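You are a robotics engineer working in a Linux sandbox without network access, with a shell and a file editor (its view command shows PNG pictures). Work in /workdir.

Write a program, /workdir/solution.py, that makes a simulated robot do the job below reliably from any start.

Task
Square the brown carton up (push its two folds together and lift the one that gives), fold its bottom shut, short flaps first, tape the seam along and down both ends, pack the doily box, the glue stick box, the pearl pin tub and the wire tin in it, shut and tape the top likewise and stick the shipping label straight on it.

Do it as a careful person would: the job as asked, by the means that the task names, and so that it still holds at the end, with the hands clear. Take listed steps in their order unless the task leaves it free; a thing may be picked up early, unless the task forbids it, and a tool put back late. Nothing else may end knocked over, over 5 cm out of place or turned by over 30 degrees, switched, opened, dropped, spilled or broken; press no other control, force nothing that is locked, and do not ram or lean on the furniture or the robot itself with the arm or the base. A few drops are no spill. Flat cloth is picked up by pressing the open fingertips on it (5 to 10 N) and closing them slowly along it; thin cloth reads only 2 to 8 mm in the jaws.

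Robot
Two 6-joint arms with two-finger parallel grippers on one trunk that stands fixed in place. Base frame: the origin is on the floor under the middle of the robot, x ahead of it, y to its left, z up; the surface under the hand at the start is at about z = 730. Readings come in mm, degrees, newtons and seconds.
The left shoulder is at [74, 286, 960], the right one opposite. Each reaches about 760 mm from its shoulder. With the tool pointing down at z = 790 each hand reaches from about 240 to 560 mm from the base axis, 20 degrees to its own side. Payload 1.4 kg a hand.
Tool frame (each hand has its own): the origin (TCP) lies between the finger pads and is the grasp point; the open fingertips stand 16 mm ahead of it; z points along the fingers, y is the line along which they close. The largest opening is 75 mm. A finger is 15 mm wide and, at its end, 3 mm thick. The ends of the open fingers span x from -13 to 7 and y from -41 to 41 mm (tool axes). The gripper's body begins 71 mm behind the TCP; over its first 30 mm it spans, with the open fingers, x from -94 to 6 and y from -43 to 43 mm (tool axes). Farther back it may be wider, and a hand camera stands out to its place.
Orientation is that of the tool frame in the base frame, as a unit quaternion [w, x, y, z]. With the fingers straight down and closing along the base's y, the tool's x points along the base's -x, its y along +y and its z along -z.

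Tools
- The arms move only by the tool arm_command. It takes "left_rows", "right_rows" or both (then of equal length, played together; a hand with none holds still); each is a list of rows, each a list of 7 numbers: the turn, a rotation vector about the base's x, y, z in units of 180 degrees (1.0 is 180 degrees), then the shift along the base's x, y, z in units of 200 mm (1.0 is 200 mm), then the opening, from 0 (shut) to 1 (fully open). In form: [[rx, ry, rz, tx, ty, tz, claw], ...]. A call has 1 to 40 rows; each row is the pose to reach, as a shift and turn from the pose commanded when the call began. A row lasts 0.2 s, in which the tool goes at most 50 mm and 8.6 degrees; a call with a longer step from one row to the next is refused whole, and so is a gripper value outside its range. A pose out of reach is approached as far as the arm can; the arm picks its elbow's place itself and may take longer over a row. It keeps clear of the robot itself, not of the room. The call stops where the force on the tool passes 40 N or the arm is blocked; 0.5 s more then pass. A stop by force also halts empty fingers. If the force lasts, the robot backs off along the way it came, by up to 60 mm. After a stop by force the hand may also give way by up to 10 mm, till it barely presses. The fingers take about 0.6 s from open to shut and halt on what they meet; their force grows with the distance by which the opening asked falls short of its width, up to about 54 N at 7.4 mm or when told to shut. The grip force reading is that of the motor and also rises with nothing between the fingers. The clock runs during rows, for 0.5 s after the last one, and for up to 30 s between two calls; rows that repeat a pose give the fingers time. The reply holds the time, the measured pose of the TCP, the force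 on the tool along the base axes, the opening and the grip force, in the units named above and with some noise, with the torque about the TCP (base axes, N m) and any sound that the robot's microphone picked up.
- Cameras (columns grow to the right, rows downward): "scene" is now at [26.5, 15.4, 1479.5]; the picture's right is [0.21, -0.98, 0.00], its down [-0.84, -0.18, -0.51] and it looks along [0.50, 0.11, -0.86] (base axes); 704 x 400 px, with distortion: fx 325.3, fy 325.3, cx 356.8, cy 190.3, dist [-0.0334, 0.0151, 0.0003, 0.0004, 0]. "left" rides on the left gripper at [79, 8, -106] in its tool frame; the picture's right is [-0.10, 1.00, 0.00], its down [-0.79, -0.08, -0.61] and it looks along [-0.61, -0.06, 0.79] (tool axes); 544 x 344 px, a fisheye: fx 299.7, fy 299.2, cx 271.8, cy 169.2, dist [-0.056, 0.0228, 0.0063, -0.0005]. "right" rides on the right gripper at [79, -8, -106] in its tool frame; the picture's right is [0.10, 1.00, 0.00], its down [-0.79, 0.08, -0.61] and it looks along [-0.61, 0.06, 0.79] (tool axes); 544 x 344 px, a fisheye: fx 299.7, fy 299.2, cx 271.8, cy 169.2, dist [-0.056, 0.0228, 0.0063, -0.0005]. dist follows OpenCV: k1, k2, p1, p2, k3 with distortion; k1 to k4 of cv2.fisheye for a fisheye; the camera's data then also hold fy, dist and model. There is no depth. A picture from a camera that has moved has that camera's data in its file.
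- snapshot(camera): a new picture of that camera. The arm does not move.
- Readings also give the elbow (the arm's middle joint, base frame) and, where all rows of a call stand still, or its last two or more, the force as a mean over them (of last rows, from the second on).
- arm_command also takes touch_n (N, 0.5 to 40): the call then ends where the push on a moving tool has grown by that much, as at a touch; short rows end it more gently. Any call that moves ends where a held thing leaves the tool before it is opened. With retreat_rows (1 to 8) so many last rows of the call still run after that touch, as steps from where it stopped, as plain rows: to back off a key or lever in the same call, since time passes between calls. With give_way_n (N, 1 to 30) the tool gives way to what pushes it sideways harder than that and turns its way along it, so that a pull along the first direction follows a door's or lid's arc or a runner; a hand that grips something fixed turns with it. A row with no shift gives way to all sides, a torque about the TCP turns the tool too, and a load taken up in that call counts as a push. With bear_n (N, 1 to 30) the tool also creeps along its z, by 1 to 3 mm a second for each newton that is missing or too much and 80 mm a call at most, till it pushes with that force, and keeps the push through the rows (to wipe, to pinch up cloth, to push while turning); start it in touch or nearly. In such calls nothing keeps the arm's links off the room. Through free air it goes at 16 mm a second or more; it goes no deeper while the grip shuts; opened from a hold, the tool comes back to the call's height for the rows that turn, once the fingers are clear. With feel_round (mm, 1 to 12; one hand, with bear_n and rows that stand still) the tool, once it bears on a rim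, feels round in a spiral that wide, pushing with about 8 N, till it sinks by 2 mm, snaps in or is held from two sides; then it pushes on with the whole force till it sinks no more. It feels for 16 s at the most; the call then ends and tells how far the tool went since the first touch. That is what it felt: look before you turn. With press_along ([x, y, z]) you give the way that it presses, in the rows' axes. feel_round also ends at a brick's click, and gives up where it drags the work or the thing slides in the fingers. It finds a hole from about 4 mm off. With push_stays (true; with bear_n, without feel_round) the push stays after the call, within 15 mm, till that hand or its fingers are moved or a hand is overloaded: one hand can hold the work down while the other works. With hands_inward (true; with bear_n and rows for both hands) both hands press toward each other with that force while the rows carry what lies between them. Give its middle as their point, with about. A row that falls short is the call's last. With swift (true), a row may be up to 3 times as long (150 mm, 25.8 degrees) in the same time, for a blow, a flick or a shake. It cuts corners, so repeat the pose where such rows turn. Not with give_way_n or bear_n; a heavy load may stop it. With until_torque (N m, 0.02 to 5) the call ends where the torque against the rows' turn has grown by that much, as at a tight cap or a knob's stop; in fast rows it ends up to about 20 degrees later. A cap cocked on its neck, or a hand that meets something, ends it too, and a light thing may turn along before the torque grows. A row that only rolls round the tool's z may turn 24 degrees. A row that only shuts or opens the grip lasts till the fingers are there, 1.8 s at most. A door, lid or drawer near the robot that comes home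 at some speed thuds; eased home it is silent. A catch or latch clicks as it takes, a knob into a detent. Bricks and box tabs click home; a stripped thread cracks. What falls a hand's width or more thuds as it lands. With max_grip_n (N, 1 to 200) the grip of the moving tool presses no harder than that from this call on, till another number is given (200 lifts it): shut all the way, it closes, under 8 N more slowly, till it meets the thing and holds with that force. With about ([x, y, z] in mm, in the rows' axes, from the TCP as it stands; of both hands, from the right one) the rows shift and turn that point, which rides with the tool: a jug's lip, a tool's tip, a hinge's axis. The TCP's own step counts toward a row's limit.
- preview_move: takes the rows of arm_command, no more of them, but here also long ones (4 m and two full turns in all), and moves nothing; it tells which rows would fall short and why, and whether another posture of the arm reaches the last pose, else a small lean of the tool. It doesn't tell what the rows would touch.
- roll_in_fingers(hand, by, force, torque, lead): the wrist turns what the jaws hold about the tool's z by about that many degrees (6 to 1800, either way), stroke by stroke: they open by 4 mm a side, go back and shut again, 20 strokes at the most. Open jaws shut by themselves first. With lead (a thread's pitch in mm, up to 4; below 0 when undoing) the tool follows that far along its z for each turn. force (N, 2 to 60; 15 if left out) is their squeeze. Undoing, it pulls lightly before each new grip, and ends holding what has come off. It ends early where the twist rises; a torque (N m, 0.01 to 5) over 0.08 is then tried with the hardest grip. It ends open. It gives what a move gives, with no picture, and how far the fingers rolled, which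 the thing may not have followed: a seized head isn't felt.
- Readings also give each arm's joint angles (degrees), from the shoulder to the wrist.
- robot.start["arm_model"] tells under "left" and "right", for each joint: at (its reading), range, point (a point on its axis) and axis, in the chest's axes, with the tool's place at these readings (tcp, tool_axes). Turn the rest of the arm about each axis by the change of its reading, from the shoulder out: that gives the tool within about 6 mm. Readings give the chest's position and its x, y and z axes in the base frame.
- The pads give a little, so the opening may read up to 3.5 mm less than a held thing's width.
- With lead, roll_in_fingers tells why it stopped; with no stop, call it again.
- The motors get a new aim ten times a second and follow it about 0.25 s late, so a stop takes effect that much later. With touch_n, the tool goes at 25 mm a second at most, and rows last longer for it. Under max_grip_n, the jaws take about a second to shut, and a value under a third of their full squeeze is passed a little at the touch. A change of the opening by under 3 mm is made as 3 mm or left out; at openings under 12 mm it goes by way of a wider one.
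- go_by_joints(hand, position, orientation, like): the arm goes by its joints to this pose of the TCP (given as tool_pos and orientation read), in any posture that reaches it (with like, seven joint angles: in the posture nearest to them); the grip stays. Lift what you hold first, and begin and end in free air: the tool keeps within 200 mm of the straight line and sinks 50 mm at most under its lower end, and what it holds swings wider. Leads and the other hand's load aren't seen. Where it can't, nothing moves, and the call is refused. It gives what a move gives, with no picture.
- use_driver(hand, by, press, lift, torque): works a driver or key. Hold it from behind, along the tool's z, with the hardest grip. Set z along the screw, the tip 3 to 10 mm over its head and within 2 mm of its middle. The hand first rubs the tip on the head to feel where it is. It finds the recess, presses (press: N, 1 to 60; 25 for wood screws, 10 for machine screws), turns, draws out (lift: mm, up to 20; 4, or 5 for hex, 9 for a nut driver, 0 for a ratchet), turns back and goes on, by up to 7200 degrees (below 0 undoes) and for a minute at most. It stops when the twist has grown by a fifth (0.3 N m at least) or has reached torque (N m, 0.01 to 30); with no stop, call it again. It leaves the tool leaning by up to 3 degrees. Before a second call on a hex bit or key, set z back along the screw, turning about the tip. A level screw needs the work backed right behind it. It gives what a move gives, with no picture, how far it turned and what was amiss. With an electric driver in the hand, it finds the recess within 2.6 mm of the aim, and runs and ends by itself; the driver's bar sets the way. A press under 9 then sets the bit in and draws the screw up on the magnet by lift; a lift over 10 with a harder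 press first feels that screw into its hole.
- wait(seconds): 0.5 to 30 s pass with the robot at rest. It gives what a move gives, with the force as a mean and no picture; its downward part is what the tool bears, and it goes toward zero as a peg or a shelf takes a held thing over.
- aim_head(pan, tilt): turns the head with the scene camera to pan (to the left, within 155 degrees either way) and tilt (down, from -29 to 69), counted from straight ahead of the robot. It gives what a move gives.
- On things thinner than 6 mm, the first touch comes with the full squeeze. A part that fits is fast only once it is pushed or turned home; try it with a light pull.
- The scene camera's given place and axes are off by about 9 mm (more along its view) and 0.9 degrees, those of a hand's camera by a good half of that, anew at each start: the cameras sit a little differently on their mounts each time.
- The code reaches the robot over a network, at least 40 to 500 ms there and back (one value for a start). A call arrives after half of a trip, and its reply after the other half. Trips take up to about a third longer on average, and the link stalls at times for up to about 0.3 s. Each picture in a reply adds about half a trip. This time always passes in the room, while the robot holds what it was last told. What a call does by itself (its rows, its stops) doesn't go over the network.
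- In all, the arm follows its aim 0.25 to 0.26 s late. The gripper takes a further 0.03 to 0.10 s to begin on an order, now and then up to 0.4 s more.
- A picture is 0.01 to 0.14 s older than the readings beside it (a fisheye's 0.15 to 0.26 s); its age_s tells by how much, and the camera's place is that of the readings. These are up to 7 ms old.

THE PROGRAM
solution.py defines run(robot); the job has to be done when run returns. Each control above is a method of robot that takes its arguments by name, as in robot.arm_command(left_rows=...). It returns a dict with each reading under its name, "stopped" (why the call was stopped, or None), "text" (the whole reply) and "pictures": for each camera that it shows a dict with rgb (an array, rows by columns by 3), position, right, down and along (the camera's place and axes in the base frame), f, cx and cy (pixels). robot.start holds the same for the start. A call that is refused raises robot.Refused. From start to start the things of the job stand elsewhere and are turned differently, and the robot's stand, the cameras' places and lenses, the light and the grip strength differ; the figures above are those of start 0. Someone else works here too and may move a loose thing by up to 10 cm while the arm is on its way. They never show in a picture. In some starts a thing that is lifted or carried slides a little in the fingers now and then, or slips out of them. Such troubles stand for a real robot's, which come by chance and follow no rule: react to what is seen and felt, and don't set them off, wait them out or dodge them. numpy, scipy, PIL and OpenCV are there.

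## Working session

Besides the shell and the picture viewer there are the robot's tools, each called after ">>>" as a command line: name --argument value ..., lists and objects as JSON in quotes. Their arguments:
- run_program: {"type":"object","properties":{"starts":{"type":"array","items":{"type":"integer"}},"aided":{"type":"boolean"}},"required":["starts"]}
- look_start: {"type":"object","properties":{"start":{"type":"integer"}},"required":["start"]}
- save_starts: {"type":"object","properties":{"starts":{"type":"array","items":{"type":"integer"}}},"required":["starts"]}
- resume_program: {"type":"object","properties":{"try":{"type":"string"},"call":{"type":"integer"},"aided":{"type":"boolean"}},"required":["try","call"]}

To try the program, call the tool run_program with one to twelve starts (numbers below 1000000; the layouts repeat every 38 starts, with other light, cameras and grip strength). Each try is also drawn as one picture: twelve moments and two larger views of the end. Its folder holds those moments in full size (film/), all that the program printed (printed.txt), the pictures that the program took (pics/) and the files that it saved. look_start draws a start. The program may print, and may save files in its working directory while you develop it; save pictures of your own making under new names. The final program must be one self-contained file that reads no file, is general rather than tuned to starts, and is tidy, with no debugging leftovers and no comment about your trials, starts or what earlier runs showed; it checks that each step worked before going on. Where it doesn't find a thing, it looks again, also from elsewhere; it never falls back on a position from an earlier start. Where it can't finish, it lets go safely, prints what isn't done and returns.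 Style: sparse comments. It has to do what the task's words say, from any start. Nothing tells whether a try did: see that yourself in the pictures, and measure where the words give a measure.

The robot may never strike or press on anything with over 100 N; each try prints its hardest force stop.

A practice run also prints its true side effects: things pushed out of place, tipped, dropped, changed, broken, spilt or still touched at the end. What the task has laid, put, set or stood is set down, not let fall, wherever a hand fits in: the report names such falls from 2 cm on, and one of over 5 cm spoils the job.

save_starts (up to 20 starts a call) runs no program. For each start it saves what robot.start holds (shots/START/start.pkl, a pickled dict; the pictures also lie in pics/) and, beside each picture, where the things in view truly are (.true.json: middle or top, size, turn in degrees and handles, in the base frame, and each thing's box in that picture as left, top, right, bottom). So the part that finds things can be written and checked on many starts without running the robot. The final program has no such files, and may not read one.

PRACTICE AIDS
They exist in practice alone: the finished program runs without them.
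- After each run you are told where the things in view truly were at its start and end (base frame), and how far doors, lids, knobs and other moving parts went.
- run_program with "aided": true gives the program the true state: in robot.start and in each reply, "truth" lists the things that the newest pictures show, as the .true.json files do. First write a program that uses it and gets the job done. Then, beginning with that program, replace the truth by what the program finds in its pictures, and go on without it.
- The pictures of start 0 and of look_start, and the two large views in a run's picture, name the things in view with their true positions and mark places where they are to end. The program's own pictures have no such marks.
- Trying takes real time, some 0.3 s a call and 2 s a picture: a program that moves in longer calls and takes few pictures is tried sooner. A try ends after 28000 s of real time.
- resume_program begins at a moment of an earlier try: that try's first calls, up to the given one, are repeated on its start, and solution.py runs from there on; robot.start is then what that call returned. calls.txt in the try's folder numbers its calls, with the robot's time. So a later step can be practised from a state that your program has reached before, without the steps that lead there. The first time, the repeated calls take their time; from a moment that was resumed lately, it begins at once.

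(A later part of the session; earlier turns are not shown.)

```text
truly, parts that move: brown carton back bottom flap turns from 90 (shut) to 0 (open) degrees: 0 at the start, -1.3 to 90.3 on the way, 90 at the end; brown carton back wall turns from 90 (shut) to 0 (open) degrees: 178 at the start, 45 to 178 on the way, 92.7 at the end; brown carton back top flap turns from 90 (shut) to 0 (open) degrees: 0 at the start, -1.4 to 90.3 on the way, 90.1 at the end; brown carton front bottom flap turns from 90 (shut) to 0 (open) degrees: 0 at the start, -0.1 to 90.4 on the way, 90 at the end; brown carton left wall turns from 90 (shut) to 0 (open) degrees: 2 at the start, 2 to 135 on the way, 87.3 at the end; brown carton left top flap turns from 90 (shut) to 0 (open) degrees: 0 at the start, -5.6 to 95.1 on the way, 89.8 at the end; brown carton left bottom flap turns from 90 (shut) to 0 (open) degrees: 0 at the start, -5.1 to 96.4 on the way, 89.7 at the end; brown carton front top flap turns from 90 (shut) to 0 (open) degrees: 0 at the start, -1.5 to 90.3 on the way, 90.2 at the end
@269 taped [1.0, 1.0, 1.0] 0.3s
@496 taped [1.0, 1.0, 1.0] 0.3s
  ~ label 0.0 1.0095798707294552
== done call 548 t969 c[477, -12, 777] y-51 t90 bbf=90 btf=90 fbf=90 ftf=90 lbf=90 ltf=90 lw=87 rbf=90 rtf=90 | doily -23,-4,23 y7 t0 | glue -20,44,18 y0 t0 | pearl -4,3,56 y-47 t0 | wire -55,-3,52 y-61 t0 | shipping -6,-19,96 y-89 t0

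start 7035: the program ran to its end; ended at 1099 s after 588 calls; force stops 0; side effects: none; picture: runs/158_start7035/film.png
truly, at the start (base frame, mm): brown carton middle [319.0, -80.0, 732.0], turned -51.0 degrees; doily box middle [430.0, 112.0, 746.0], turned -31.0 degrees; brown carton inside top [289.0, -105.0, 803.0], turned -51.0 degrees; glue stick box middle [284.0, 119.0, 741.0], turned -145.0 degrees; pearl pin tub middle [593.0, -295.0, 747.0], turned -167.0 degrees; wire tin middle [653.0, -371.0, 743.0], turned -29.0 degrees; shipping label middle [567.0, 284.0, 805.0], turned -113.0 degrees; doily ruffle middle [214.0, 504.0, 769.0], turned 31.0 degrees; ribbon bow middle [320.0, 524.0, 762.0], turned 101.0 degrees; doily ruffle middle [132.0, 488.0, 769.0], turned -16.0 degrees; doily ruffle middle [280.0, 604.0, 769.0], turned -63.0 degrees; doily ruffle middle [198.0, 588.0, 769.0], turned -110.0 degrees; pick board middle [206.0, 546.0, 743.0], turned -79.0 degrees; doily ruffle middle [115.0, 572.0, 769.0], turned -157.0 degrees; teal tape gun middle [436.0, -485.0, 759.0], turned 21.0 degrees; brown carton right bottom flap middle [366.0, -261.0, 734.0], turned to -0.0 degrees (shut 90.0, open 0.0)
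truly, at the end (base frame, mm): brown carton middle [480.0, -3.0, 777.0], turned -50.0 degrees; shipping label middle [411.0, -62.0, 826.0], turned -142.0 degrees; doily ruffle middle [214.0, 504.0, 769.0], turned 31.0 degrees; ribbon bow middle [320.0, 524.0, 762.0], turned 101.0 degrees; doily ruffle middle [132.0, 488.0, 769.0], turned -16.0 degrees; doily ruffle middle [280.0, 604.0, 769.0], turned -63.0 degrees; doily ruffle middle [198.0, 588.0, 769.0], turned -110.0 degrees; pick board middle [206.0, 546.0, 743.0], turned -79.0 degrees; teal tape gun middle [435.0, -486.0, 759.0], turned 21.0 degrees; brown carton back wall middle [374.0, -100.0, 777.0], turned to 92.7 degrees (shut 90.0, open 0.0); label feeder middle [591.0, 274.0, 767.0], turned -113.0 degrees; brown carton back top flap middle [401.0, -77.0, 823.0], turned to 90.1 degrees (shut 90.0, open 0.0); brown carton right top flap middle [468.0, -104.0, 819.0], turned to 89.8 degrees (shut 90.0, open 0.0); brown carton right wall middle [492.0, -130.0, 777.0], turned to 87.3 degrees (shut 90.0, open 0.0)
truly, parts that move: brown carton right bottom flap turns from 90 (shut) to 0 (open) degrees: -0 at the start, -0 to 158.9 on the way, 89.7 at the end; brown carton left top flap turns from 90 (shut) to 0 (open) degrees: 0 at the start, -5 to 95.4 on the way, 89.8 at the end; brown carton front top flap turns from 90 (shut) to 0 (open) degrees: 0 at the start, -1.4 to 90.3 on the way, 90.1 at the end; brown carton left wall turns from 90 (shut) to 0 (open) degrees: 2 at the start, 2 to 135 on the way, 87.3 at the end; brown carton left bottom flap turns from 90 (shut) to 0 (open) degrees: 0 at the start, -4.7 to 96.7 on the way, 89.7 at the end; brown carton front bottom flap turns from 90 (shut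) to 0 (open) degrees: 0 at the start, 0 to 90.4 on the way, 90 at the end; brown carton back top flap turns from 90 (shut) to 0 (open) degrees: 0 at the start, -1.6 to 90.3 on the way, 90.1 at the end; brown carton back wall turns from 90 (shut) to 0 (open) degrees: 178 at the start, 45 to 178 on the way, 92.7 at the end
!! #86 Upset the doily box has moved confirm:140<take:62
@305 taped [1.0, 1.0, 1.0] 0.3s
@534 taped [1.0, 1.0, 1.0] 0.3s
  ~ label -2.6942825317382812 0.9836680517082179
== done call 588 t1099 c[480, -3, 777] y-50 t90 bbf=90 btf=90 fbf=90 ftf=90 lbf=90 ltf=90 lw=87 rbf=90 rtf=90 | doily -23,-9,23 y5 t0 | glue -18,49,18 y5 t0 | pearl -2,-4,56 y-56 t0 | wire -56,-8,52 y-47 t0 | shipping -3,-19,96 y88 t0

start 7036: the program ran to its end; ended at 1066 s after 590 calls; force stops 0; side effects: none; picture: runs/158_start7036/film.png
truly, at the start (base frame, mm): brown carton middle [428.0, -118.0, 732.0], turned -79.0 degrees; doily box middle [341.0, 159.0, 746.0], turned 22.0 degrees; brown carton inside top [389.0, -125.0, 803.0], turned -79.0 degrees; glue stick box middle [407.0, 292.0, 741.0], turned -25.0 degrees; pearl pin tub middle [703.0, -320.0, 747.0], turned -118.0 degrees; wire tin middle [748.0, -397.0, 743.0], turned -61.0 degrees; shipping label middle [580.0, 295.0, 805.0], turned -113.0 degrees; brown carton left bottom flap middle [346.0, -103.0, 738.0], turned to 0.0 degrees (shut 90.0, open 0.0); brown carton left wall middle [422.0, -88.0, 738.0], turned to 2.0 degrees (shut 90.0, open 0.0); brown carton front bottom flap middle [348.0, -134.0, 732.0], turned to 0.0 degrees (shut 90.0, open 0.0); brown carton left top flap middle [498.0, -73.0, 738.0], turned to 0.0 degrees (shut 90.0, open 0.0); brown carton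 right bottom flap middle [385.0, -300.0, 734.0], turned to -0.0 degrees (shut 90.0, open 0.0); brown carton back bottom flap middle [375.0, -271.0, 741.0], turned to 0.0 degrees (shut 90.0, open 0.0); teal tape gun middle [497.0, -482.0, 759.0], turned 16.0 degrees; brown carton front top flap middle [507.0, -102.0, 732.0], turned to 0.0 degrees (shut 90.0, open 0.0); label feeder middle [603.0, 285.0, 767.0], turned -113.0 degrees
truly, at the end (base frame, mm): brown carton middle [482.0, -14.0, 777.0], turned -50.0 degrees; shipping label middle [409.0, -68.0, 825.0], turned -139.0 degrees; doily ruffle middle [285.0, 504.0, 769.0], turned 31.0 degrees; doily ruffle middle [202.0, 488.0, 769.0], turned -16.0 degrees; ribbon bow middle [390.0, 524.0, 762.0], turned 101.0 degrees; doily ruffle middle [268.0, 588.0, 769.0], turned -110.0 degrees; doily ruffle middle [186.0, 572.0, 769.0], turned -157.0 degrees; pick board middle [277.0, 546.0, 743.0], turned -79.0 degrees; doily ruffle middle [351.0, 604.0, 769.0], turned -63.0 degrees; teal tape gun middle [496.0, -483.0, 759.0], turned 17.0 degrees; brown carton back wall middle [375.0, -111.0, 777.0], turned to 92.7 degrees (shut 90.0, open 0.0); label feeder middle [603.0, 285.0, 767.0], turned -113.0 degrees; brown carton back top flap middle [403.0, -88.0, 823.0], turned to 90.1 degrees (shut 90.0, open 0.0); brown carton right top flap middle [470.0, -114.0, 819.0], turned to 89.8 degrees (shut 90.0, open 0.0); brown carton right wall middle [493.0, -141.0, 777.0], turned to 87.3 degrees (shut 90.0, open 0.0)
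truly, parts that move: brown carton left bottom flap turns from 90 (shut) to 0 (open) degrees: 0 at the start, -5.3 to 95.9 on the way, 89.7 at the end; brown carton left wall turns from 90 (shut) to 0 (open) degrees: 2 at the start, 2 to 135 on the way, 87.3 at the end; brown carton front bottom flap turns from 90 (shut) to 0 (open) degrees: 0 at the start, 0 to 90.4 on the way, 90 at the end; brown carton left top flap turns from 90 (shut) to 0 (open) degrees: 0 at the start, -5.6 to 95.4 on the way, 89.8 at the end; brown carton right bottom flap turns from 90 (shut) to 0 (open) degrees: -0 at the start, -0 to 158.5 on the way, 89.7 at the end; brown carton back bottom flap turns from 90 (shut) to 0 (open) degrees: 0 at the start, -1.5 to 90.3 on the way, 90 at the end; brown carton front top flap turns from 90 (shut) to 0 (open) degrees: 0 at the start, -1.6 to 90.3 on the way, 90.2 at the end; brown carton back wall turns from 90 (shut) to 0 (open) degrees: 178 at the start, 45 to 178 on the way, 92.7 at the end
!! #72 Upset the doily box has moved confirm:140<take:62
  #228 take_gun:95<tape_seam:192  R [ 476.3 -499.4  826.8] F[0.2 0.  0.9] o0.0  stopped in row 5 (right hand): the held thing left the tool; the commanded pose is now the measured one 
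!! #228 Upset stopped in row 5 (right hand): the held thing left the tool; the commanded pose is now the measured one take_gun:95<tape_seam:192
@299 taped [1.0, 1.0, 1.0] 0.3s
!! #348 Upset the doily box has moved confirm:140<take:62
@538 taped [1.0, 1.0, 1.0] 0.3s
  ~ label 0.0 1.0418975069252077
== done call 590 t1066 c[482, -14, 777] y-50 t90 bbf=90 btf=90 fbf=90 ftf=90 lbf=90 ltf=90 lw=87 rbf=90 rtf=90 | doily -22,-8,23 y7 t0 | glue -0,52,18 y7 t0 | pearl -4,1,56 y-32 t0 | wire -57,-5,52 y-75 t0 | shipping -9,-19,95 y-89 t0

start 7037: the program ran to its end; ended at 1034 s after 537 calls; force stops 0; side effects: none; picture: runs/158_start7037/film.png
truly, at the start (base frame, mm): brown carton middle [306.0, -113.0, 732.0], turned -93.0 degrees; doily box middle [319.0, 128.0, 746.0], turned 50.0 degrees; brown carton inside top [267.0, -111.0, 803.0], turned -93.0 degrees; glue stick box middle [334.0, 320.0, 741.0], turned 7.0 degrees; pearl pin tub middle [527.0, -245.0, 747.0], turned -25.0 degrees; wire tin middle [618.0, -343.0, 743.0], turned -36.0 degrees; shipping label middle [496.0, 265.0, 805.0], turned -85.0 degrees; brown carton left wall middle [308.0, -83.0, 738.0], turned to 2.0 degrees (shut 90.0, open 0.0); brown carton left top flap middle [385.0, -88.0, 738.0], turned to 0.0 degrees (shut 90.0, open 0.0); brown carton left bottom flap middle [231.0, -78.0, 738.0], turned to 0.0 degrees (shut 90.0, open 0.0); brown carton front top flap middle [388.0, -118.0, 732.0], turned to 0.0 degrees (shut 90.0, open 0.0); brown carton front bottom flap middle [225.0, -108.0, 732.0], turned to 0.0 degrees (shut 90.0, open 0.0); label feeder middle [522.0, 267.0, 767.0], turned -85.0 degrees; teal tape gun middle [436.0, -485.0, 759.0],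 turned 21.0 degrees; brown carton right bottom flap middle [219.0, -278.0, 734.0], turned to -0.0 degrees (shut 90.0, open 0.0); brown carton right wall middle [296.0, -283.0, 734.0], turned to 2.0 degrees (shut 90.0, open 0.0)
truly, at the end (base frame, mm): brown carton middle [476.0, -3.0, 777.0], turned -50.0 degrees; shipping label middle [403.0, -59.0, 825.0], turned -140.0 degrees; doily ruffle middle [214.0, 504.0, 769.0], turned 31.0 degrees; ribbon bow middle [320.0, 524.0, 762.0], turned 101.0 degrees; doily ruffle middle [132.0, 488.0, 769.0], turned -16.0 degrees; doily ruffle middle [198.0, 588.0, 769.0], turned -110.0 degrees; doily ruffle middle [280.0, 604.0, 769.0], turned -63.0 degrees; pick board middle [206.0, 546.0, 743.0], turned -79.0 degrees; teal tape gun middle [436.0, -486.0, 759.0], turned 21.0 degrees; label feeder middle [522.0, 267.0, 767.0], turned -85.0 degrees; brown carton back wall middle [371.0, -100.0, 777.0], turned to 92.7 degrees (shut 90.0, open 0.0); brown carton back top flap middle [398.0, -77.0, 823.0], turned to 90.1 degrees (shut 90.0, open 0.0); brown carton right top flap middle [465.0, -103.0, 819.0], turned to 89.8 degrees (shut 90.0, open 0.0); brown carton right wall middle [489.0, -129.0, 777.0], turned to 87.3 degrees (shut 90.0, open 0.0)
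truly, parts that move: brown carton left wall turns from 90 (shut) to 0 (open) degrees: 2 at the start, 2 to 135 on the way, 87.3 at the end; brown carton left top flap turns from 90 (shut) to 0 (open) degrees: 0 at the start, -5.5 to 95.5 on the way, 89.8 at the end; brown carton left bottom flap turns from 90 (shut) to 0 (open) degrees: 0 at the start, -5.5 to 96.1 on the way, 89.7 at the end; brown carton front top flap turns from 90 (shut) to 0 (open) degrees: 0 at the start, -1.4 to 90.3 on the way, 90.1 at the end; brown carton front bottom flap turns from 90 (shut) to 0 (open) degrees: 0 at the start, -0.3 to 90.5 on the way, 90 at the end; brown carton right bottom flap turns from 90 (shut) to 0 (open) degrees: -0 at the start, -0 to 158.2 on the way, 89.7 at the end; brown carton right wall turns from 90 (shut) to 0 (open) degrees: 2 at the start, 2 to 135 on the way, 87.3 at the end; brown carton back wall turns from 90 (shut) to 0 (open) degrees: 178 at the start, 45 to 178 on the way, 92.7 at the end
@271 taped [1.0, 1.0, 1.0] 0.3s
@487 taped [1.0, 1.0, 1.0] 0.3s
  ~ label -2.0952529907226562 1.0234302862419207
== done call 537 t1034 c[476, -3, 777] y-50 t90 bbf=90 btf=90 fbf=90 ftf=90 lbf=90 ltf=90 lw=87 rbf=90 rtf=90 | doily -25,-8,23 y4 t0 | glue 1,51,18 y4 t0 | pearl -2,-6,56 y-57 t0 | wire -57,-10,52 y-57 t0 | shipping -7,-20,95 y-90 t0

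start 7038: the program ran to its end; ended at 1004 s after 580 calls; force stops 0; side effects: none; picture: runs/158_start7038/film.png
truly, at the start (base frame, mm): brown carton middle [356.0, -30.0, 732.0], turned -43.0 degrees; doily box middle [326.0, 211.0, 746.0], turned 2.0 degrees; brown carton inside top [329.0, -58.0, 803.0], turned -43.0 degrees; glue stick box middle [340.0, 405.0, 741.0], turned -35.0 degrees; pearl pin tub middle [587.0, -252.0, 747.0], turned -64.0 degrees; wire tin middle [712.0, -293.0, 743.0], turned 35.0 degrees; shipping label middle [474.0, 318.0, 805.0], turned -86.0 degrees; brown carton left top flap middle [387.0, 47.0, 738.0], turned to 0.0 degrees (shut 90.0, open 0.0); brown carton left wall middle [334.0, -9.0, 738.0], turned to 2.0 degrees (shut 90.0, open 0.0); brown carton front top flap middle [412.0, 30.0, 732.0], turned to 0.0 degrees (shut 90.0, open 0.0); brown carton left bottom flap middle [281.0, -65.0, 738.0], turned to 0.0 degrees (shut 90.0, open 0.0); brown carton front bottom flap middle [300.0, -89.0, 732.0], turned to 0.0 degrees (shut 90.0, open 0.0); teal tape gun middle [430.0, -409.0, 759.0], turned 22.0 degrees; label feeder middle [500.0, 320.0, 767.0], turned -86.0 degrees; brown carton back top flap middle [514.0, -67.0, 741.0], turned to 0.0 degrees (shut 90.0, open 0.0); brown carton back wall middle [458.0, -126.0, 741.0], turned to 178.0 degrees (shut 90.0, open 0.0)
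truly, at the end (base frame, mm): brown carton middle [485.0, -8.0, 777.0], turned -49.0 degrees; shipping label middle [413.0, -64.0, 826.0], turned -138.0 degrees; doily ruffle middle [214.0, 574.0, 769.0], turned 31.0 degrees; ribbon bow middle [320.0, 595.0, 762.0], turned 101.0 degrees; teal tape gun middle [424.0, -407.0, 759.0], turned 21.0 degrees; doily ruffle middle [132.0, 558.0, 769.0], turned -16.0 degrees; label feeder middle [500.0, 320.0, 767.0], turned -86.0 degrees; doily ruffle middle [198.0, 659.0, 769.0], turned -110.0 degrees; pick board middle [206.0, 617.0, 743.0], turned -79.0 degrees; doily ruffle middle [280.0, 675.0, 769.0], turned -63.0 degrees; brown carton back wall middle [381.0, -106.0, 777.0], turned to 92.7 degrees (shut 90.0, open 0.0); brown carton back top flap middle [408.0, -83.0, 823.0], turned to 90.1 degrees (shut 90.0, open 0.0); brown carton right top flap middle [475.0, -108.0, 819.0], turned to 90.0 degrees (shut 90.0, open 0.0); brown carton right wall middle [499.0, -134.0, 777.0], turned to 87.3 degrees (shut 90.0, open 0.0)
truly, parts that move: brown carton left top flap turns from 90 (shut) to 0 (open) degrees: 0 at the start, -5.6 to 95.7 on the way, 89.8 at the end; brown carton left wall turns from 90 (shut) to 0 (open) degrees: 2 at the start, 2 to 135 on the way, 87.3 at the end; brown carton front top flap turns from 90 (shut) to 0 (open) degrees: 0 at the start, -3.5 to 90.4 on the way, 90.2 at the end; brown carton left bottom flap turns from 90 (shut) to 0 (open) degrees: 0 at the start, -5 to 96.2 on the way, 89.7 at the end; brown carton front bottom flap turns from 90 (shut) to 0 (open) degrees: 0 at the start, -0.2 to 90.5 on the way, 90 at the end; brown carton back top flap turns from 90 (shut) to 0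 (open) degrees: 0 at the start, -1.4 to 90.4 on the way, 90.1 at the end; brown carton back wall turns from 90 (shut) to 0 (open) degrees: 178 at the start, 45 to 178 on the way, 92.7 at the end; brown carton back bottom flap turns from 90 (shut) to 0 (open) degrees: 0 at the start, -1.5 to 90.3 on the way, 90 at the end
@271 taped [1.0, 1.0, 1.0] 0.3s
  #308 stow:205<pack:243 {'touch_n': 8} L [376.3  21.2 763.1] F[-1.2  2.7  3.7] o39.2   {'the left forearm leant on something, up to 6 N': ''}
  #309 stow:209<pack:243 {'max_grip_n': 200} L [379.7  18.5 761.1] F[ 0.8 -1.5  1.3] o48.2   {'the left forearm leant on something, up to 6 N': ''}
  #310 stow:211<pack:243  L [354.8  -1.5 949.5] F[-1.1  0.5 -1. ] o48.2   {'the left forearm leant on something, up to 5 N': ''}
!! #320 Upset the doily box has moved confirm:140<take:62
@528 taped [1.0, 1.0, 1.0] 0.3s
  ~ label 0.0 0.9867266851338874
== done call 580 t1004 c[485, -8, 777] y-49 t90 bbf=90 btf=90 fbf=90 ftf=90 lbf=90 ltf=90 lw=87 rbf=90 rtf=90 | doily -27,-11,23 y2 t0 | glue -24,49,18 y4 t3 | pearl -7,-5,56 y84 t0 | wire -59,-8,52 y-9 t0 | shipping -8,-19,96 y-89 t0

start 7039: the program ran to its end; ended at 997 s after 578 calls; force stops 0; side effects: none; picture: runs/158_start7039/film.png
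truly, at the start (base frame, mm): brown carton middle [330.0, -93.0, 732.0], turned -61.0 degrees; doily box middle [431.0, 116.0, 746.0], turned -151.0 degrees; brown carton inside top [296.0, -113.0, 803.0], turned -61.0 degrees; glue stick box middle [339.0, 202.0, 741.0], turned 131.0 degrees; pearl pin tub middle [576.0, -238.0, 747.0], turned -53.0 degrees; wire tin middle [581.0, -337.0, 743.0], turned -138.0 degrees; shipping label middle [546.0, 307.0, 805.0], turned -126.0 degrees; doily ruffle middle [214.0, 504.0, 769.0], turned 31.0 degrees; ribbon bow middle [320.0, 524.0, 762.0], turned 101.0 degrees; doily ruffle middle [132.0, 488.0, 769.0], turned -16.0 degrees; teal tape gun middle [436.0, -485.0, 759.0], turned 21.0 degrees; doily ruffle middle [280.0, 604.0, 769.0], turned -63.0 degrees; doily ruffle middle [198.0, 588.0, 769.0], turned -110.0 degrees; pick board middle [206.0, 546.0, 743.0], turned -79.0 degrees; doily ruffle middle [115.0, 572.0, 769.0], turned -157.0 degrees; brown carton right bottom flap middle [345.0, -280.0, 734.0], turned to -0.0 degrees (shut 90.0, open 0.0)
truly, at the end (base frame, mm): brown carton middle [478.0, -8.0, 777.0], turned -51.0 degrees; shipping label middle [408.0, -67.0, 825.0], turned -142.0 degrees; doily ruffle middle [214.0, 504.0, 769.0], turned 31.0 degrees; ribbon bow middle [320.0, 524.0, 762.0], turned 101.0 degrees; doily ruffle middle [132.0, 488.0, 769.0], turned -16.0 degrees; doily ruffle middle [280.0, 604.0, 769.0], turned -63.0 degrees; doily ruffle middle [198.0, 588.0, 769.0], turned -110.0 degrees; teal tape gun middle [432.0, -485.0, 759.0], turned 21.0 degrees; pick board middle [206.0, 546.0, 743.0], turned -79.0 degrees; label feeder middle [567.0, 292.0, 767.0], turned -126.0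 degrees; brown carton back wall middle [370.0, -103.0, 777.0], turned to 92.7 degrees (shut 90.0, open 0.0); brown carton back top flap middle [398.0, -81.0, 823.0], turned to 90.1 degrees (shut 90.0, open 0.0); brown carton right top flap middle [464.0, -108.0, 819.0], turned to 89.8 degrees (shut 90.0, open 0.0); brown carton right wall middle [488.0, -135.0, 777.0], turned to 87.3 degrees (shut 90.0, open 0.0)
truly, parts that move: brown carton right bottom flap turns from 90 (shut) to 0 (open) degrees: -0 at the start, -0 to 159.2 on the way, 89.7 at the end; brown carton left top flap turns from 90 (shut) to 0 (open) degrees: 0 at the start, -5.3 to 96.5 on the way, 89.8 at the end; brown carton left wall turns from 90 (shut) to 0 (open) degrees: 2 at the start, 2 to 135 on the way, 87.3 at the end; brown carton front top flap turns from 90 (shut) to 0 (open) degrees: 0 at the start, -1.3 to 90.3 on the way, 90.2 at the end; brown carton left bottom flap turns from 90 (shut) to 0 (open) degrees: 0 at the start, -4.7 to 98.2 on the way, 89.7 at the end; brown carton front bottom flap turns from 90 (shut) to 0 (open) degrees: 0 at the start, -0.4 to 90.4 on the way, 90 at the end; brown carton back top flap turns from 90 (shut) to 0 (open) degrees: 0 at the start, -1.7 to 90.4 on the way, 90.1 at the end; brown carton back bottom flap turns from 90 (shut) to 0 (open) degrees: 0 at the start, -1.3 to 90.3 on the way, 90 at the end
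@290 taped [1.0, 1.0, 1.0] 0.3s
!! #319 Upset the glue stick box has moved confirm:140<take:62
@528 taped [1.0, 1.0, 1.0] 0.3s
  ~ label -1.1934967041015625 0.9860918744228994
== done call 578 t997 c[478, -8, 777] y-51 t90 bbf=90 btf=90 fbf=90 ftf=90 lbf=90 ltf=90 lw=87 rbf=90 rtf=90 | doily -22,-8,23 y6 t0 | glue -17,50,18 y5 t0 | pearl -1,-3,56 y20 t0 | wire -55,-9,52 y-8 t0 | shipping -2,-20,95 y89 t0

start 7040: the program ran to its end; ended at 1154 s after 558 calls; force stops 0; side effects: none; picture: runs/158_start7040/film.png
truly, at the start (base frame, mm): brown carton middle [352.0, -16.0, 732.0], turned -63.0 degrees; doily box middle [326.0, 185.0, 746.0], turned 142.0 degrees; brown carton inside top [317.0, -34.0, 803.0], turned -63.0 degrees; glue stick box middle [262.0, 298.0, 741.0], turned -101.0 degrees; pearl pin tub middle [581.0, -236.0, 747.0], turned 35.0 degrees; wire tin middle [682.0, -313.0, 743.0], turned -10.0 degrees; shipping label middle [494.0, 233.0, 805.0], turned -94.0 degrees; teal tape gun middle [485.0, -448.0, 759.0], turned 21.0 degrees; brown carton left wall middle [339.0, 10.0, 738.0], turned to 2.0 degrees (shut 90.0, open 0.0); brown carton left top flap middle [408.0, 46.0, 738.0], turned to 0.0 degrees (shut 90.0, open 0.0); brown carton left bottom flap middle [270.0, -25.0, 738.0], turned to 0.0 degrees (shut 90.0, open 0.0); brown carton front top flap middle [425.0, 21.0, 732.0], turned to 0.0 degrees (shut 90.0, open 0.0); brown carton front bottom flap middle [280.0, -54.0, 732.0], turned to 0.0 degrees (shut 90.0, open 0.0); label feeder middle [520.0, 232.0, 767.0], turned -94.0 degrees; brown carton right bottom flap middle [361.0, -203.0, 734.0], turned to -0.0 degrees (shut 90.0, open 0.0);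 brown carton back wall middle [416.0, -141.0, 741.0], turned to 178.0 degrees (shut 90.0, open 0.0)
truly, at the end (base frame, mm): shipping label middle [394.0, -54.0, 825.0], turned -145.0 degrees; doily ruffle middle [249.0, 539.0, 769.0], turned 31.0 degrees; doily ruffle middle [167.0, 523.0, 769.0], turned -16.0 degrees; ribbon bow middle [355.0, 559.0, 762.0], turned 101.0 degrees; doily ruffle middle [233.0, 623.0, 769.0], turned -110.0 degrees; pick board middle [241.0, 581.0, 743.0], turned -79.0 degrees; doily ruffle middle [151.0, 607.0, 769.0], turned -157.0 degrees; doily ruffle middle [316.0, 639.0, 769.0], turned -63.0 degrees; teal tape gun middle [482.0, -446.0, 759.0], turned 21.0 degrees; label feeder middle [520.0, 232.0, 767.0], turned -94.0 degrees; brown carton back wall middle [356.0, -94.0, 777.0], turned to 92.7 degrees (shut 90.0, open 0.0); brown carton right top flap middle [450.0, -103.0, 818.0], turned to 91.1 degrees (shut 90.0, open 0.0); brown carton back top flap middle [385.0, -73.0, 823.0], turned to 90.1 degrees (shut 90.0, open 0.0); brown carton right wall middle [472.0, -131.0, 777.0], turned to 87.3 degrees (shut 90.0, open 0.0); brown carton left wall middle [352.0, 33.0, 777.0], turned to 87.3 degrees (shut 90.0, open 0.0)
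truly, parts that move: brown carton left wall turns from 90 (shut) to 0 (open) degrees: 2 at the start, 2 to 135 on the way, 87.3 at the end; brown carton left top flap turns from 90 (shut) to 0 (open) degrees: 0 at the start, -5.1 to 97.5 on the way, 89.8 at the end; brown carton left bottom flap turns from 90 (shut) to 0 (open) degrees: 0 at the start, -5.1 to 99.2 on the way, 89.7 at the end; brown carton front top flap turns from 90 (shut) to 0 (open) degrees: 0 at the start, -1.9 to 90.4 on the way, 90.2 at the end; brown carton front bottom flap turns from 90 (shut) to 0 (open) degrees: 0 at the start, -0.1 to 90.6 on the way, 90 at the end; brown carton right bottom flap turns from 90 (shut) to 0 (open) degrees: -0 at the start, -0 to 159 on the way, 89.7 at the end; brown carton back wall turns from 90 (shut) to 0 (open) degrees: 178 at the start, 45 to 178 on the way, 92.7 at the end; brown carton back bottom flap turns from 90 (shut) to 0 (open) degrees: 0 at the start, -1.8 to 90.4 on the way, 90 at the end
!! #182 Upset the wire tin has moved confirm:140<take:62
@284 taped [1.0, 1.0, 1.0] 0.3s
  #322 stow:209<pack:243 {'max_grip_n': 200} L [383.2  31.6 770. ] F[-0.9  1.5  2.9] o48.3   {'the left forearm leant on something, up to 6 N': ''}
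  #323 stow:211<pack:243  L [358.2  11.7 947.7] F[-1.9  1.6 -1.6] o48.3   {'the left forearm leant on something, up to 4 N': ''}
@504 taped [0.96, 1.0, 1.0] 0.3s
  ~ label -1.432098388671875 0.9942289935364728
== done call 558 t1153 c[469, -4, 777] y-54 t90 bbf=90 btf=90 fbf=90 ftf=90 lbf=90 ltf=90 lw=87 rbf=90 rtf=91 | doily -14,-5,23 y12 t0 | glue -19,52,18 y11 t0 | pearl 0,5,56 y-51 t0 | wire -51,-6,52 y-16 t0 | shipping -7,-18,95 y89 t0

start 7041: the program ran to its end; ended at 1135 s after 655 calls; force stops 0; side effects: none; picture: runs/158_start7041/film.png
truly, at the start (base frame, mm): brown carton middle [304.0, 9.0, 732.0], turned -79.0 degrees; doily box middle [423.0, 225.0, 746.0], turned -44.0 degrees; brown carton inside top [265.0, 1.0, 803.0], turned -79.0 degrees; glue stick box middle [331.0, 340.0, 741.0], turned 8.0 degrees; pearl pin tub middle [543.0, -206.0, 747.0], turned 149.0 degrees; wire tin middle [677.0, -305.0, 743.0], turned -165.0 degrees; shipping label middle [479.0, 343.0, 805.0], turned -90.0 degrees; brown carton left top flap middle [374.0, 53.0, 738.0], turned to 0.0 degrees (shut 90.0, open 0.0); brown carton left wall middle [298.0, 39.0, 738.0], turned to 2.0 degrees (shut 90.0, open 0.0); brown carton front top flap middle [383.0, 25.0, 732.0], turned to 0.0 degrees (shut 90.0, open 0.0); teal tape gun middle [436.0, -415.0, 759.0], turned 21.0 degrees; label feeder middle [505.0, 343.0, 767.0], turned -90.0 degrees; brown carton left bottom flap middle [222.0, 24.0, 738.0], turned to 0.0 degrees (shut 90.0, open 0.0); brown carton front bottom flap middle [224.0, -7.0, 732.0], turned to 0.0 degrees (shut 90.0, open 0.0); brown carton right bottom flap middle [260.0, -173.0, 734.0], turned to -0.0 degrees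 (shut 90.0, open 0.0); brown carton back top flap middle [410.0, -113.0, 741.0], turned to 0.0 degrees (shut 90.0, open 0.0)
truly, at the end (base frame, mm): brown carton middle [467.0, -10.0, 777.0], turned -55.0 degrees; brown carton inside top [409.0, -52.0, 738.0], turned -55.0 degrees; shipping label middle [390.0, -60.0, 825.0], turned -146.0 degrees; doily ruffle middle [214.0, 574.0, 769.0], turned 31.0 degrees; ribbon bow middle [320.0, 595.0, 762.0], turned 101.0 degrees; doily ruffle middle [132.0, 558.0, 769.0], turned -16.0 degrees; teal tape gun middle [435.0, -414.0, 759.0], turned 21.0 degrees; label feeder middle [505.0, 343.0, 767.0], turned -90.0 degrees; doily ruffle middle [198.0, 659.0, 769.0], turned -110.0 degrees; pick board middle [206.0, 617.0, 743.0], turned -79.0 degrees; doily ruffle middle [280.0, 675.0, 769.0], turned -63.0 degrees; brown carton back wall middle [354.0, -98.0, 777.0], turned to 92.7 degrees (shut 90.0, open 0.0); brown carton right top flap middle [447.0, -109.0, 819.0], turned to 89.8 degrees (shut 90.0, open 0.0); brown carton back top flap middle [383.0, -78.0, 823.0], turned to 90.1 degrees (shut 90.0, open 0.0); brown carton right wall middle [469.0, -137.0, 777.0], turned to 87.3 degrees (shut 90.0, open 0.0); brown carton left wall middle [351.0, 29.0, 777.0], turned to 87.3 degrees (shut 90.0, open 0.0)
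truly, parts that move: brown carton left top flap turns from 90 (shut) to 0 (open) degrees: 0 at the start, -5 to 99.1 on the way, 89.8 at the end; brown carton left wall turns from 90 (shut) to 0 (open) degrees: 2 at the start, 2 to 135 on the way, 87.3 at the end; brown carton front top flap turns from 90 (shut) to 0 (open) degrees: 0 at the start, -1 to 90.4 on the way, 90.2 at the end; brown carton left bottom flap turns from 90 (shut) to 0 (open) degrees: 0 at the start, -5 to 100.1 on the way, 89.7 at the end; brown carton front bottom flap turns from 90 (shut) to 0 (open) degrees: 0 at the start, -0.4 to 90.4 on the way, 90 at the end; brown carton right bottom flap turns from 90 (shut) to 0 (open) degrees: -0 at the start, -0 to 158.3 on the way, 89.7 at the end; brown carton back top flap turns from 90 (shut) to 0 (open) degrees: 0 at the start, -1.5 to 90.4 on the way, 90.1 at the end; brown carton right wall turns from 90 (shut) to 0 (open) degrees: 2 at the start, 2 to 135 on the way, 87.3 at the end
!! #199 Upset the wire tin has moved confirm:140<take:62
@301 taped [1.0, 1.0, 1.0] 0.3s
  #492 HEARD rip, thud tape:193<tape_seam:193
!! #506 Upset the roller doesn't get onto the flaps tape:210<tape_seam:193
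@601 taped [1.0, 1.0, 1.0] 0.3s
  ~ label -1.3639297485351562 0.9813019390581718
== done call 655 t1135 c[467, -10, 777] y-55 t90 bbf=90 btf=90 fbf=90 ftf=90 lbf=90 ltf=90 lw=87 rbf=90 rtf=90 | doily -14,-3,23 y11 t0 | glue 4,58,18 y9 t0 | pearl 6,4,56 y-78 t0 | wire -48,-7,52 y24 t0 | shipping -7,-20,95 y89 t0

start 7042: the program ran to its end; ended at 990 s after 549 calls; force stops 0; side effects: none; picture: runs/158_start7042/film.png
truly, at the start (base frame, mm): brown carton middle [352.0, -94.0, 732.0], turned -71.0 degrees; doily box middle [457.0, 192.0, 746.0], turned 98.0 degrees; brown carton inside top [315.0, -108.0, 803.0], turned -71.0 degrees; glue stick box middle [370.0, 343.0, 741.0], turned -96.0 degrees; pearl pin tub middle [611.0, -205.0, 747.0], turned -66.0 degrees; wire tin middle [634.0, -303.0, 743.0], turned -72.0 degrees; shipping label middle [537.0, 329.0, 805.0], turned -108.0 degrees; doily ruffle middle [214.0, 574.0, 769.0], turned 31.0 degrees; ribbon bow middle [320.0, 595.0, 762.0], turned 101.0 degrees; doily ruffle middle [132.0, 558.0, 769.0], turned -16.0 degrees; teal tape gun middle [435.0, -413.0, 759.0], turned 18.0 degrees; doily ruffle middle [198.0, 659.0, 769.0], turned -110.0 degrees; pick board middle [206.0, 617.0, 743.0], turned -79.0 degrees; doily ruffle middle [280.0, 675.0, 769.0], turned -63.0 degrees; doily ruffle middle [115.0, 643.0, 769.0], turned -157.0 degrees; brown carton right bottom flap middle [335.0, -281.0, 734.0], turned to -0.0 degrees (shut 90.0, open 0.0)
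truly, at the end (base frame, mm): brown carton middle [473.0, -11.0, 777.0], turned -52.0 degrees; shipping label middle [398.0, -66.0, 825.0], turned -140.0 degrees; doily ruffle middle [214.0, 574.0, 769.0], turned 31.0 degrees; ribbon bow middle [320.0, 595.0, 762.0], turned 101.0 degrees; doily ruffle middle [132.0, 558.0, 769.0], turned -16.0 degrees; teal tape gun middle [435.0, -412.0, 759.0], turned 17.0 degrees; doily ruffle middle [198.0, 659.0, 769.0], turned -110.0 degrees; pick board middle [206.0, 617.0, 743.0], turned -79.0 degrees; doily ruffle middle [280.0, 675.0, 769.0], turned -63.0 degrees; label feeder middle [562.0, 321.0, 767.0], turned -108.0 degrees; brown carton back wall middle [364.0, -104.0, 777.0], turned to 92.7 degrees (shut 90.0, open 0.0); brown carton back top flap middle [392.0, -83.0, 823.0], turned to 90.1 degrees (shut 90.0, open 0.0); brown carton right top flap middle [458.0, -111.0, 819.0], turned to 89.8 degrees (shut 90.0, open 0.0); brown carton right wall middle [481.0, -138.0, 777.0], turned to 87.3 degrees (shut 90.0, open 0.0)
truly, parts that move: brown carton right bottom flap turns from 90 (shut) to 0 (open) degrees: -0 at the start, -0 to 161.6 on the way, 89.7 at the end; brown carton back bottom flap turns from 90 (shut) to 0 (open) degrees: 0 at the start, -1.4 to 90.3 on the way, 90 at the end; brown carton left top flap turns from 90 (shut) to 0 (open) degrees: 0 at the start, -5.2 to 96.5 on the way, 89.8 at the end; brown carton left wall turns from 90 (shut) to 0 (open) degrees: 2 at the start, 2 to 135 on the way, 87.3 at the end; brown carton front top flap turns from 90 (shut) to 0 (open) degrees: 0 at the start, -1.4 to 90.3 on the way, 90.2 at the end; brown carton left bottom flap turns from 90 (shut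) to 0 (open) degrees: 0 at the start, -4.9 to 97.9 on the way, 89.7 at the end; brown carton front bottom flap turns from 90 (shut) to 0 (open) degrees: 0 at the start, -0.2 to 90.4 on the way, 90 at the end; brown carton back top flap turns from 90 (shut) to 0 (open) degrees: 0 at the start, -1.8 to 90.3 on the way, 90.1 at the end
@274 taped [1.0, 1.0, 1.0] 0.3s
@497 taped [1.0, 1.0, 1.0] 0.3s
  ~ label 0.0 0.9706255771006463
== done call 549 t989 c[473, -11, 777] y-52 t90 bbf=90 btf=90 fbf=90 ftf=90 lbf=90 ltf=90 lw=87 rbf=90 rtf=90 | doily -22,-7,23 y7 t0 | glue -14,52,18 y9 t0 | pearl 1,-0,56 y66 t0 | wire -53,-6,52 y-79 t0 | shipping -6,-21,95 y-88 t0

start 7043: the program ran to its end; ended at 1004 s after 583 calls; force stops 0; side effects: none; picture: runs/158_start7043/film.png
truly, at the start (base frame, mm): brown carton middle [412.0, -67.0, 732.0], turned -62.0 degrees; doily box middle [299.0, 249.0, 746.0], turned -45.0 degrees; brown carton inside top [377.0, -85.0, 803.0], turned -62.0 degrees; glue stick box middle [485.0, 130.0, 741.0], turned -23.0 degrees; pearl pin tub middle [684.0, -189.0, 747.0], turned -91.0 degrees; wire tin middle [700.0, -291.0, 743.0], turned -65.0 degrees; shipping label middle [604.0, 332.0, 805.0], turned -95.0 degrees; doily ruffle middle [285.0, 574.0, 769.0], turned 31.0 degrees; ribbon bow middle [390.0, 595.0, 762.0], turned 101.0 degrees; doily ruffle middle [202.0, 558.0, 769.0], turned -16.0 degrees; doily ruffle middle [268.0, 659.0, 769.0], turned -110.0 degrees; doily ruffle middle [351.0, 675.0, 769.0], turned -63.0 degrees; pick board middle [277.0, 617.0, 743.0], turned -79.0 degrees; doily ruffle middle [186.0, 643.0, 769.0], turned -157.0 degrees; teal tape gun middle [501.0, -397.0, 759.0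], turned 22.0 degrees; brown carton right bottom flap middle [422.0, -253.0, 734.0], turned to -0.0 degrees (shut 90.0, open 0.0)
truly, at the end (base frame, mm): brown carton middle [474.0, -8.0, 777.0], turned -54.0 degrees; shipping label middle [399.0, -59.0, 825.0], turned -143.0 degrees; doily ruffle middle [285.0, 574.0, 769.0], turned 31.0 degrees; doily ruffle middle [202.0, 558.0, 769.0], turned -16.0 degrees; ribbon bow middle [390.0, 595.0, 762.0], turned 101.0 degrees; doily ruffle middle [268.0, 659.0, 769.0], turned -110.0 degrees; doily ruffle middle [186.0, 643.0, 769.0], turned -157.0 degrees; pick board middle [277.0, 617.0, 743.0], turned -79.0 degrees; teal tape gun middle [499.0, -398.0, 759.0], turned 22.0 degrees; doily ruffle middle [351.0, 675.0, 769.0], turned -63.0 degrees; brown carton back wall middle [362.0, -98.0, 777.0], turned to 92.7 degrees (shut 90.0, open 0.0); brown carton back top flap middle [390.0, -76.0, 823.0], turned to 90.1 degrees (shut 90.0, open 0.0); brown carton right top flap middle [456.0, -107.0, 819.0], turned to 89.8 degrees (shut 90.0, open 0.0); brown carton right wall middle [478.0, -135.0, 777.0], turned to 87.3 degrees (shut 90.0, open 0.0); label feeder middle [630.0, 330.0, 767.0], turned -95.0 degrees; brown carton left wall middle [357.0, 29.0, 777.0], turned to 87.3 degrees (shut 90.0, open 0.0)
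truly, parts that move: brown carton right bottom flap turns from 90 (shut) to 0 (open) degrees: -0 at the start, -0 to 159.3 on the way, 89.7 at the end; brown carton left top flap turns from 90 (shut) to 0 (open) degrees: 0 at the start, -5.1 to 96.5 on the way, 89.8 at the end; brown carton left wall turns from 90 (shut) to 0 (open) degrees: 2 at the start, 2 to 135 on the way, 87.3 at the end; brown carton front top flap turns from 90 (shut) to 0 (open) degrees: 0 at the start, -3.4 to 90.3 on the way, 90.2 at the end; brown carton left bottom flap turns from 90 (shut) to 0 (open) degrees: 0 at the start, -4.7 to 96.7 on the way, 89.7 at the end; brown carton front bottom flap turns from 90 (shut) to 0 (open) degrees: 0 at the start, -0.6 to 90.5 on the way, 90 at the end; brown carton back top flap turns from 90 (shut) to 0 (open) degrees: 0 at the start, -1.1 to 90.3 on the way, 90.1 at the end; brown carton back wall turns from 90 (shut) to 0 (open) degrees: 178 at the start, 45 to 178 on the way, 92.7 at the end
  #173 pick:85<take:64  L [314.  236.6 788.7] F[-0.4  0.7 -1.3] o44.0  stopped in row 3 (left hand): the held thing left the tool; the commanded pose is now the measured one 
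!! #173 Upset stopped in row 3 (left hand): the held thing left the tool; the commanded pose is now the measured one pick:85<take:64
@305 taped [1.0, 1.0, 1.0] 0.3s
!! #394 Upset the pearl pin tub has moved confirm:140<take:62
@531 taped [1.0, 1.0, 1.0] 0.3s
  ~ label 0.0 1.0413781163434903
== done call 583 t1004 c[474, -8, 777] y-54 t90 bbf=90 btf=90 fbf=90 ftf=90 lbf=90 ltf=90 lw=87 rbf=90 rtf=90 | doily -19,-4,23 y10 t0 | glue -19,56,18 y8 t0 | pearl -2,6,56 y-78 t0 | wire -51,-4,52 y35 t0 | shipping -6,-19,95 y-89 t0
```

```bash
cd /workdir; ls runs | tail -15; grep "~ slid" runs/158_*/log.txt | cut -c1-140 | head -80
```

```text
155_start7027
156_start7027
157_start7027
158_start7028
158_start7032
158_start7034
158_start7035
158_start7036
158_start7037
158_start7038
158_start7039
158_start7040
158_start7041
158_start7042
158_start7043
runs/158_start7028/log.txt:  ~ slid 7.33024477212556
runs/158_start7028/log.txt:  ~ slid 6.33024477212556
runs/158_start7028/log.txt:  ~ slid 6.33024477212556
runs/158_start7028/log.txt:  ~ slid 7.33024477212556
runs/158_start7028/log.txt:  ~ slid 6.0386404821375095
runs/158_start7028/log.txt:  ~ slid 12.03864048213751
runs/158_start7028/log.txt:  ~ slid 0.0
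runs/158_start7028/log.txt:  ~ slid 1.0
runs/158_start7028/log.txt:  ~ slid 11.107082428199348
runs/158_start7028/log.txt:  ~ slid -1.0
runs/158_start7028/log.txt:  ~ slid 0.0
runs/158_start7028/log.txt:  ~ slid -1.0
runs/158_start7028/log.txt:  ~ slid 7.070986715003798
runs/158_start7028/log.txt:  ~ slid 7.070986715003798
runs/158_start7028/log.txt:  ~ slid 7.070986715003798
runs/158_start7028/log.txt:  ~ slid 7.070986715003798
runs/158_start7032/log.txt:  ~ slid -0.2946400396946558
runs/158_start7032/log.txt:  ~ slid 0.7053599603053442
runs/158_start7032/log.txt:  ~ slid 1.350274005219127
runs/158_start7032/log.txt:  ~ slid 1.350274005219127
runs/158_start7034/log.txt:  ~ slid -0.05881565310045289
runs/158_start7034/log.txt:  ~ slid -0.05881565310045289
runs/158_start7034/log.txt:  ~ slid -0.2380052832194366
runs/158_start7034/log.txt:  ~ slid -0.2380052832194366
runs/158_start7035/log.txt:  ~ slid 0.4577894388146362
runs/158_start7035/log.txt:  ~ slid 0.4577894388146362
runs/158_start7035/log.txt:  ~ slid 0.8464033479601341
runs/158_start7035/log.txt:  ~ slid 0.8464033479601341
runs/158_start7036/log.txt:  ~ slid -0.8944980674735987
runs/158_start7036/log.txt:  ~ slid -0.8944980674735987
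runs/158_start7036/log.txt:  ~ slid 0.46556660781998715
runs/158_start7036/log.txt:  ~ slid 0.46556660781998715
runs/158_start7037/log.txt:  ~ slid 4.125208434071979
runs/158_start7037/log.txt:  ~ slid 3.125208434071979
runs/158_start7037/log.txt:  ~ slid 4.30158025218747
runs/158_start7037/log.txt:  ~ slid 3.3015802521874704
runs/158_start7038/log.txt:  ~ slid -1.894717861881169
runs/158_start7038/log.txt:  ~ slid -1.894717861881169
runs/158_start7038/log.txt:  ~ slid -1.5245351656334236
runs/158_start7038/log.txt:  ~ slid -1.5245351656334236
runs/158_start7039/log.txt:  ~ slid 1.3038305472904241
runs/158_start7039/log.txt:  ~ slid 1.3038305472904241
runs/158_start7039/log.txt:  ~ slid 0.8824573715444828
runs/158_start7039/log.txt:  ~ slid 0.8824573715444828
runs/158_start7040/log.txt:  ~ slid -1.4144140599397943
runs/158_start7040/log.txt:  ~ slid -1.4144140599397943
runs/158_start7040/log.txt:  ~ slid -0.027343442797224782
runs/158_start7040/log.txt:  ~ slid -0.027343442797224782
runs/158_start7041/log.txt:  ~ slid 5.202259962187043
runs/158_start7041/log.txt:  ~ slid 5.202259962187043
runs/158_start7041/log.txt:  ~ slid 17.608649902207098
runs/158_start7041/log.txt:  ~ slid 28.0
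runs/158_start7041/log.txt:  ~ slid 0.0
runs/158_start7041/log.txt:  ~ slid 0.0
runs/158_start7041/log.txt:  ~ slid 1.0916386582907975
runs/158_start7041/log.txt:  ~ slid 1.0916386582907975
runs/158_start7042/log.txt:  ~ slid -0.5790369436671625
runs/158_start7042/log.txt:  ~ slid -0.5790369436671625
runs/158_start7042/log.txt:  ~ slid 0.36682426877064245
runs/158_start7042/log.txt:  ~ slid 0.36682426877064245
runs/158_start7043/log.txt:  ~ slid 1.2929491700389875
runs/158_start7043/log.txt:  ~ slid 1.2929491700389875
runs/158_start7043/log.txt:  ~ slid 1.488539846716698
runs/158_start7043/log.txt:  ~ slid 1.488539846716698
```

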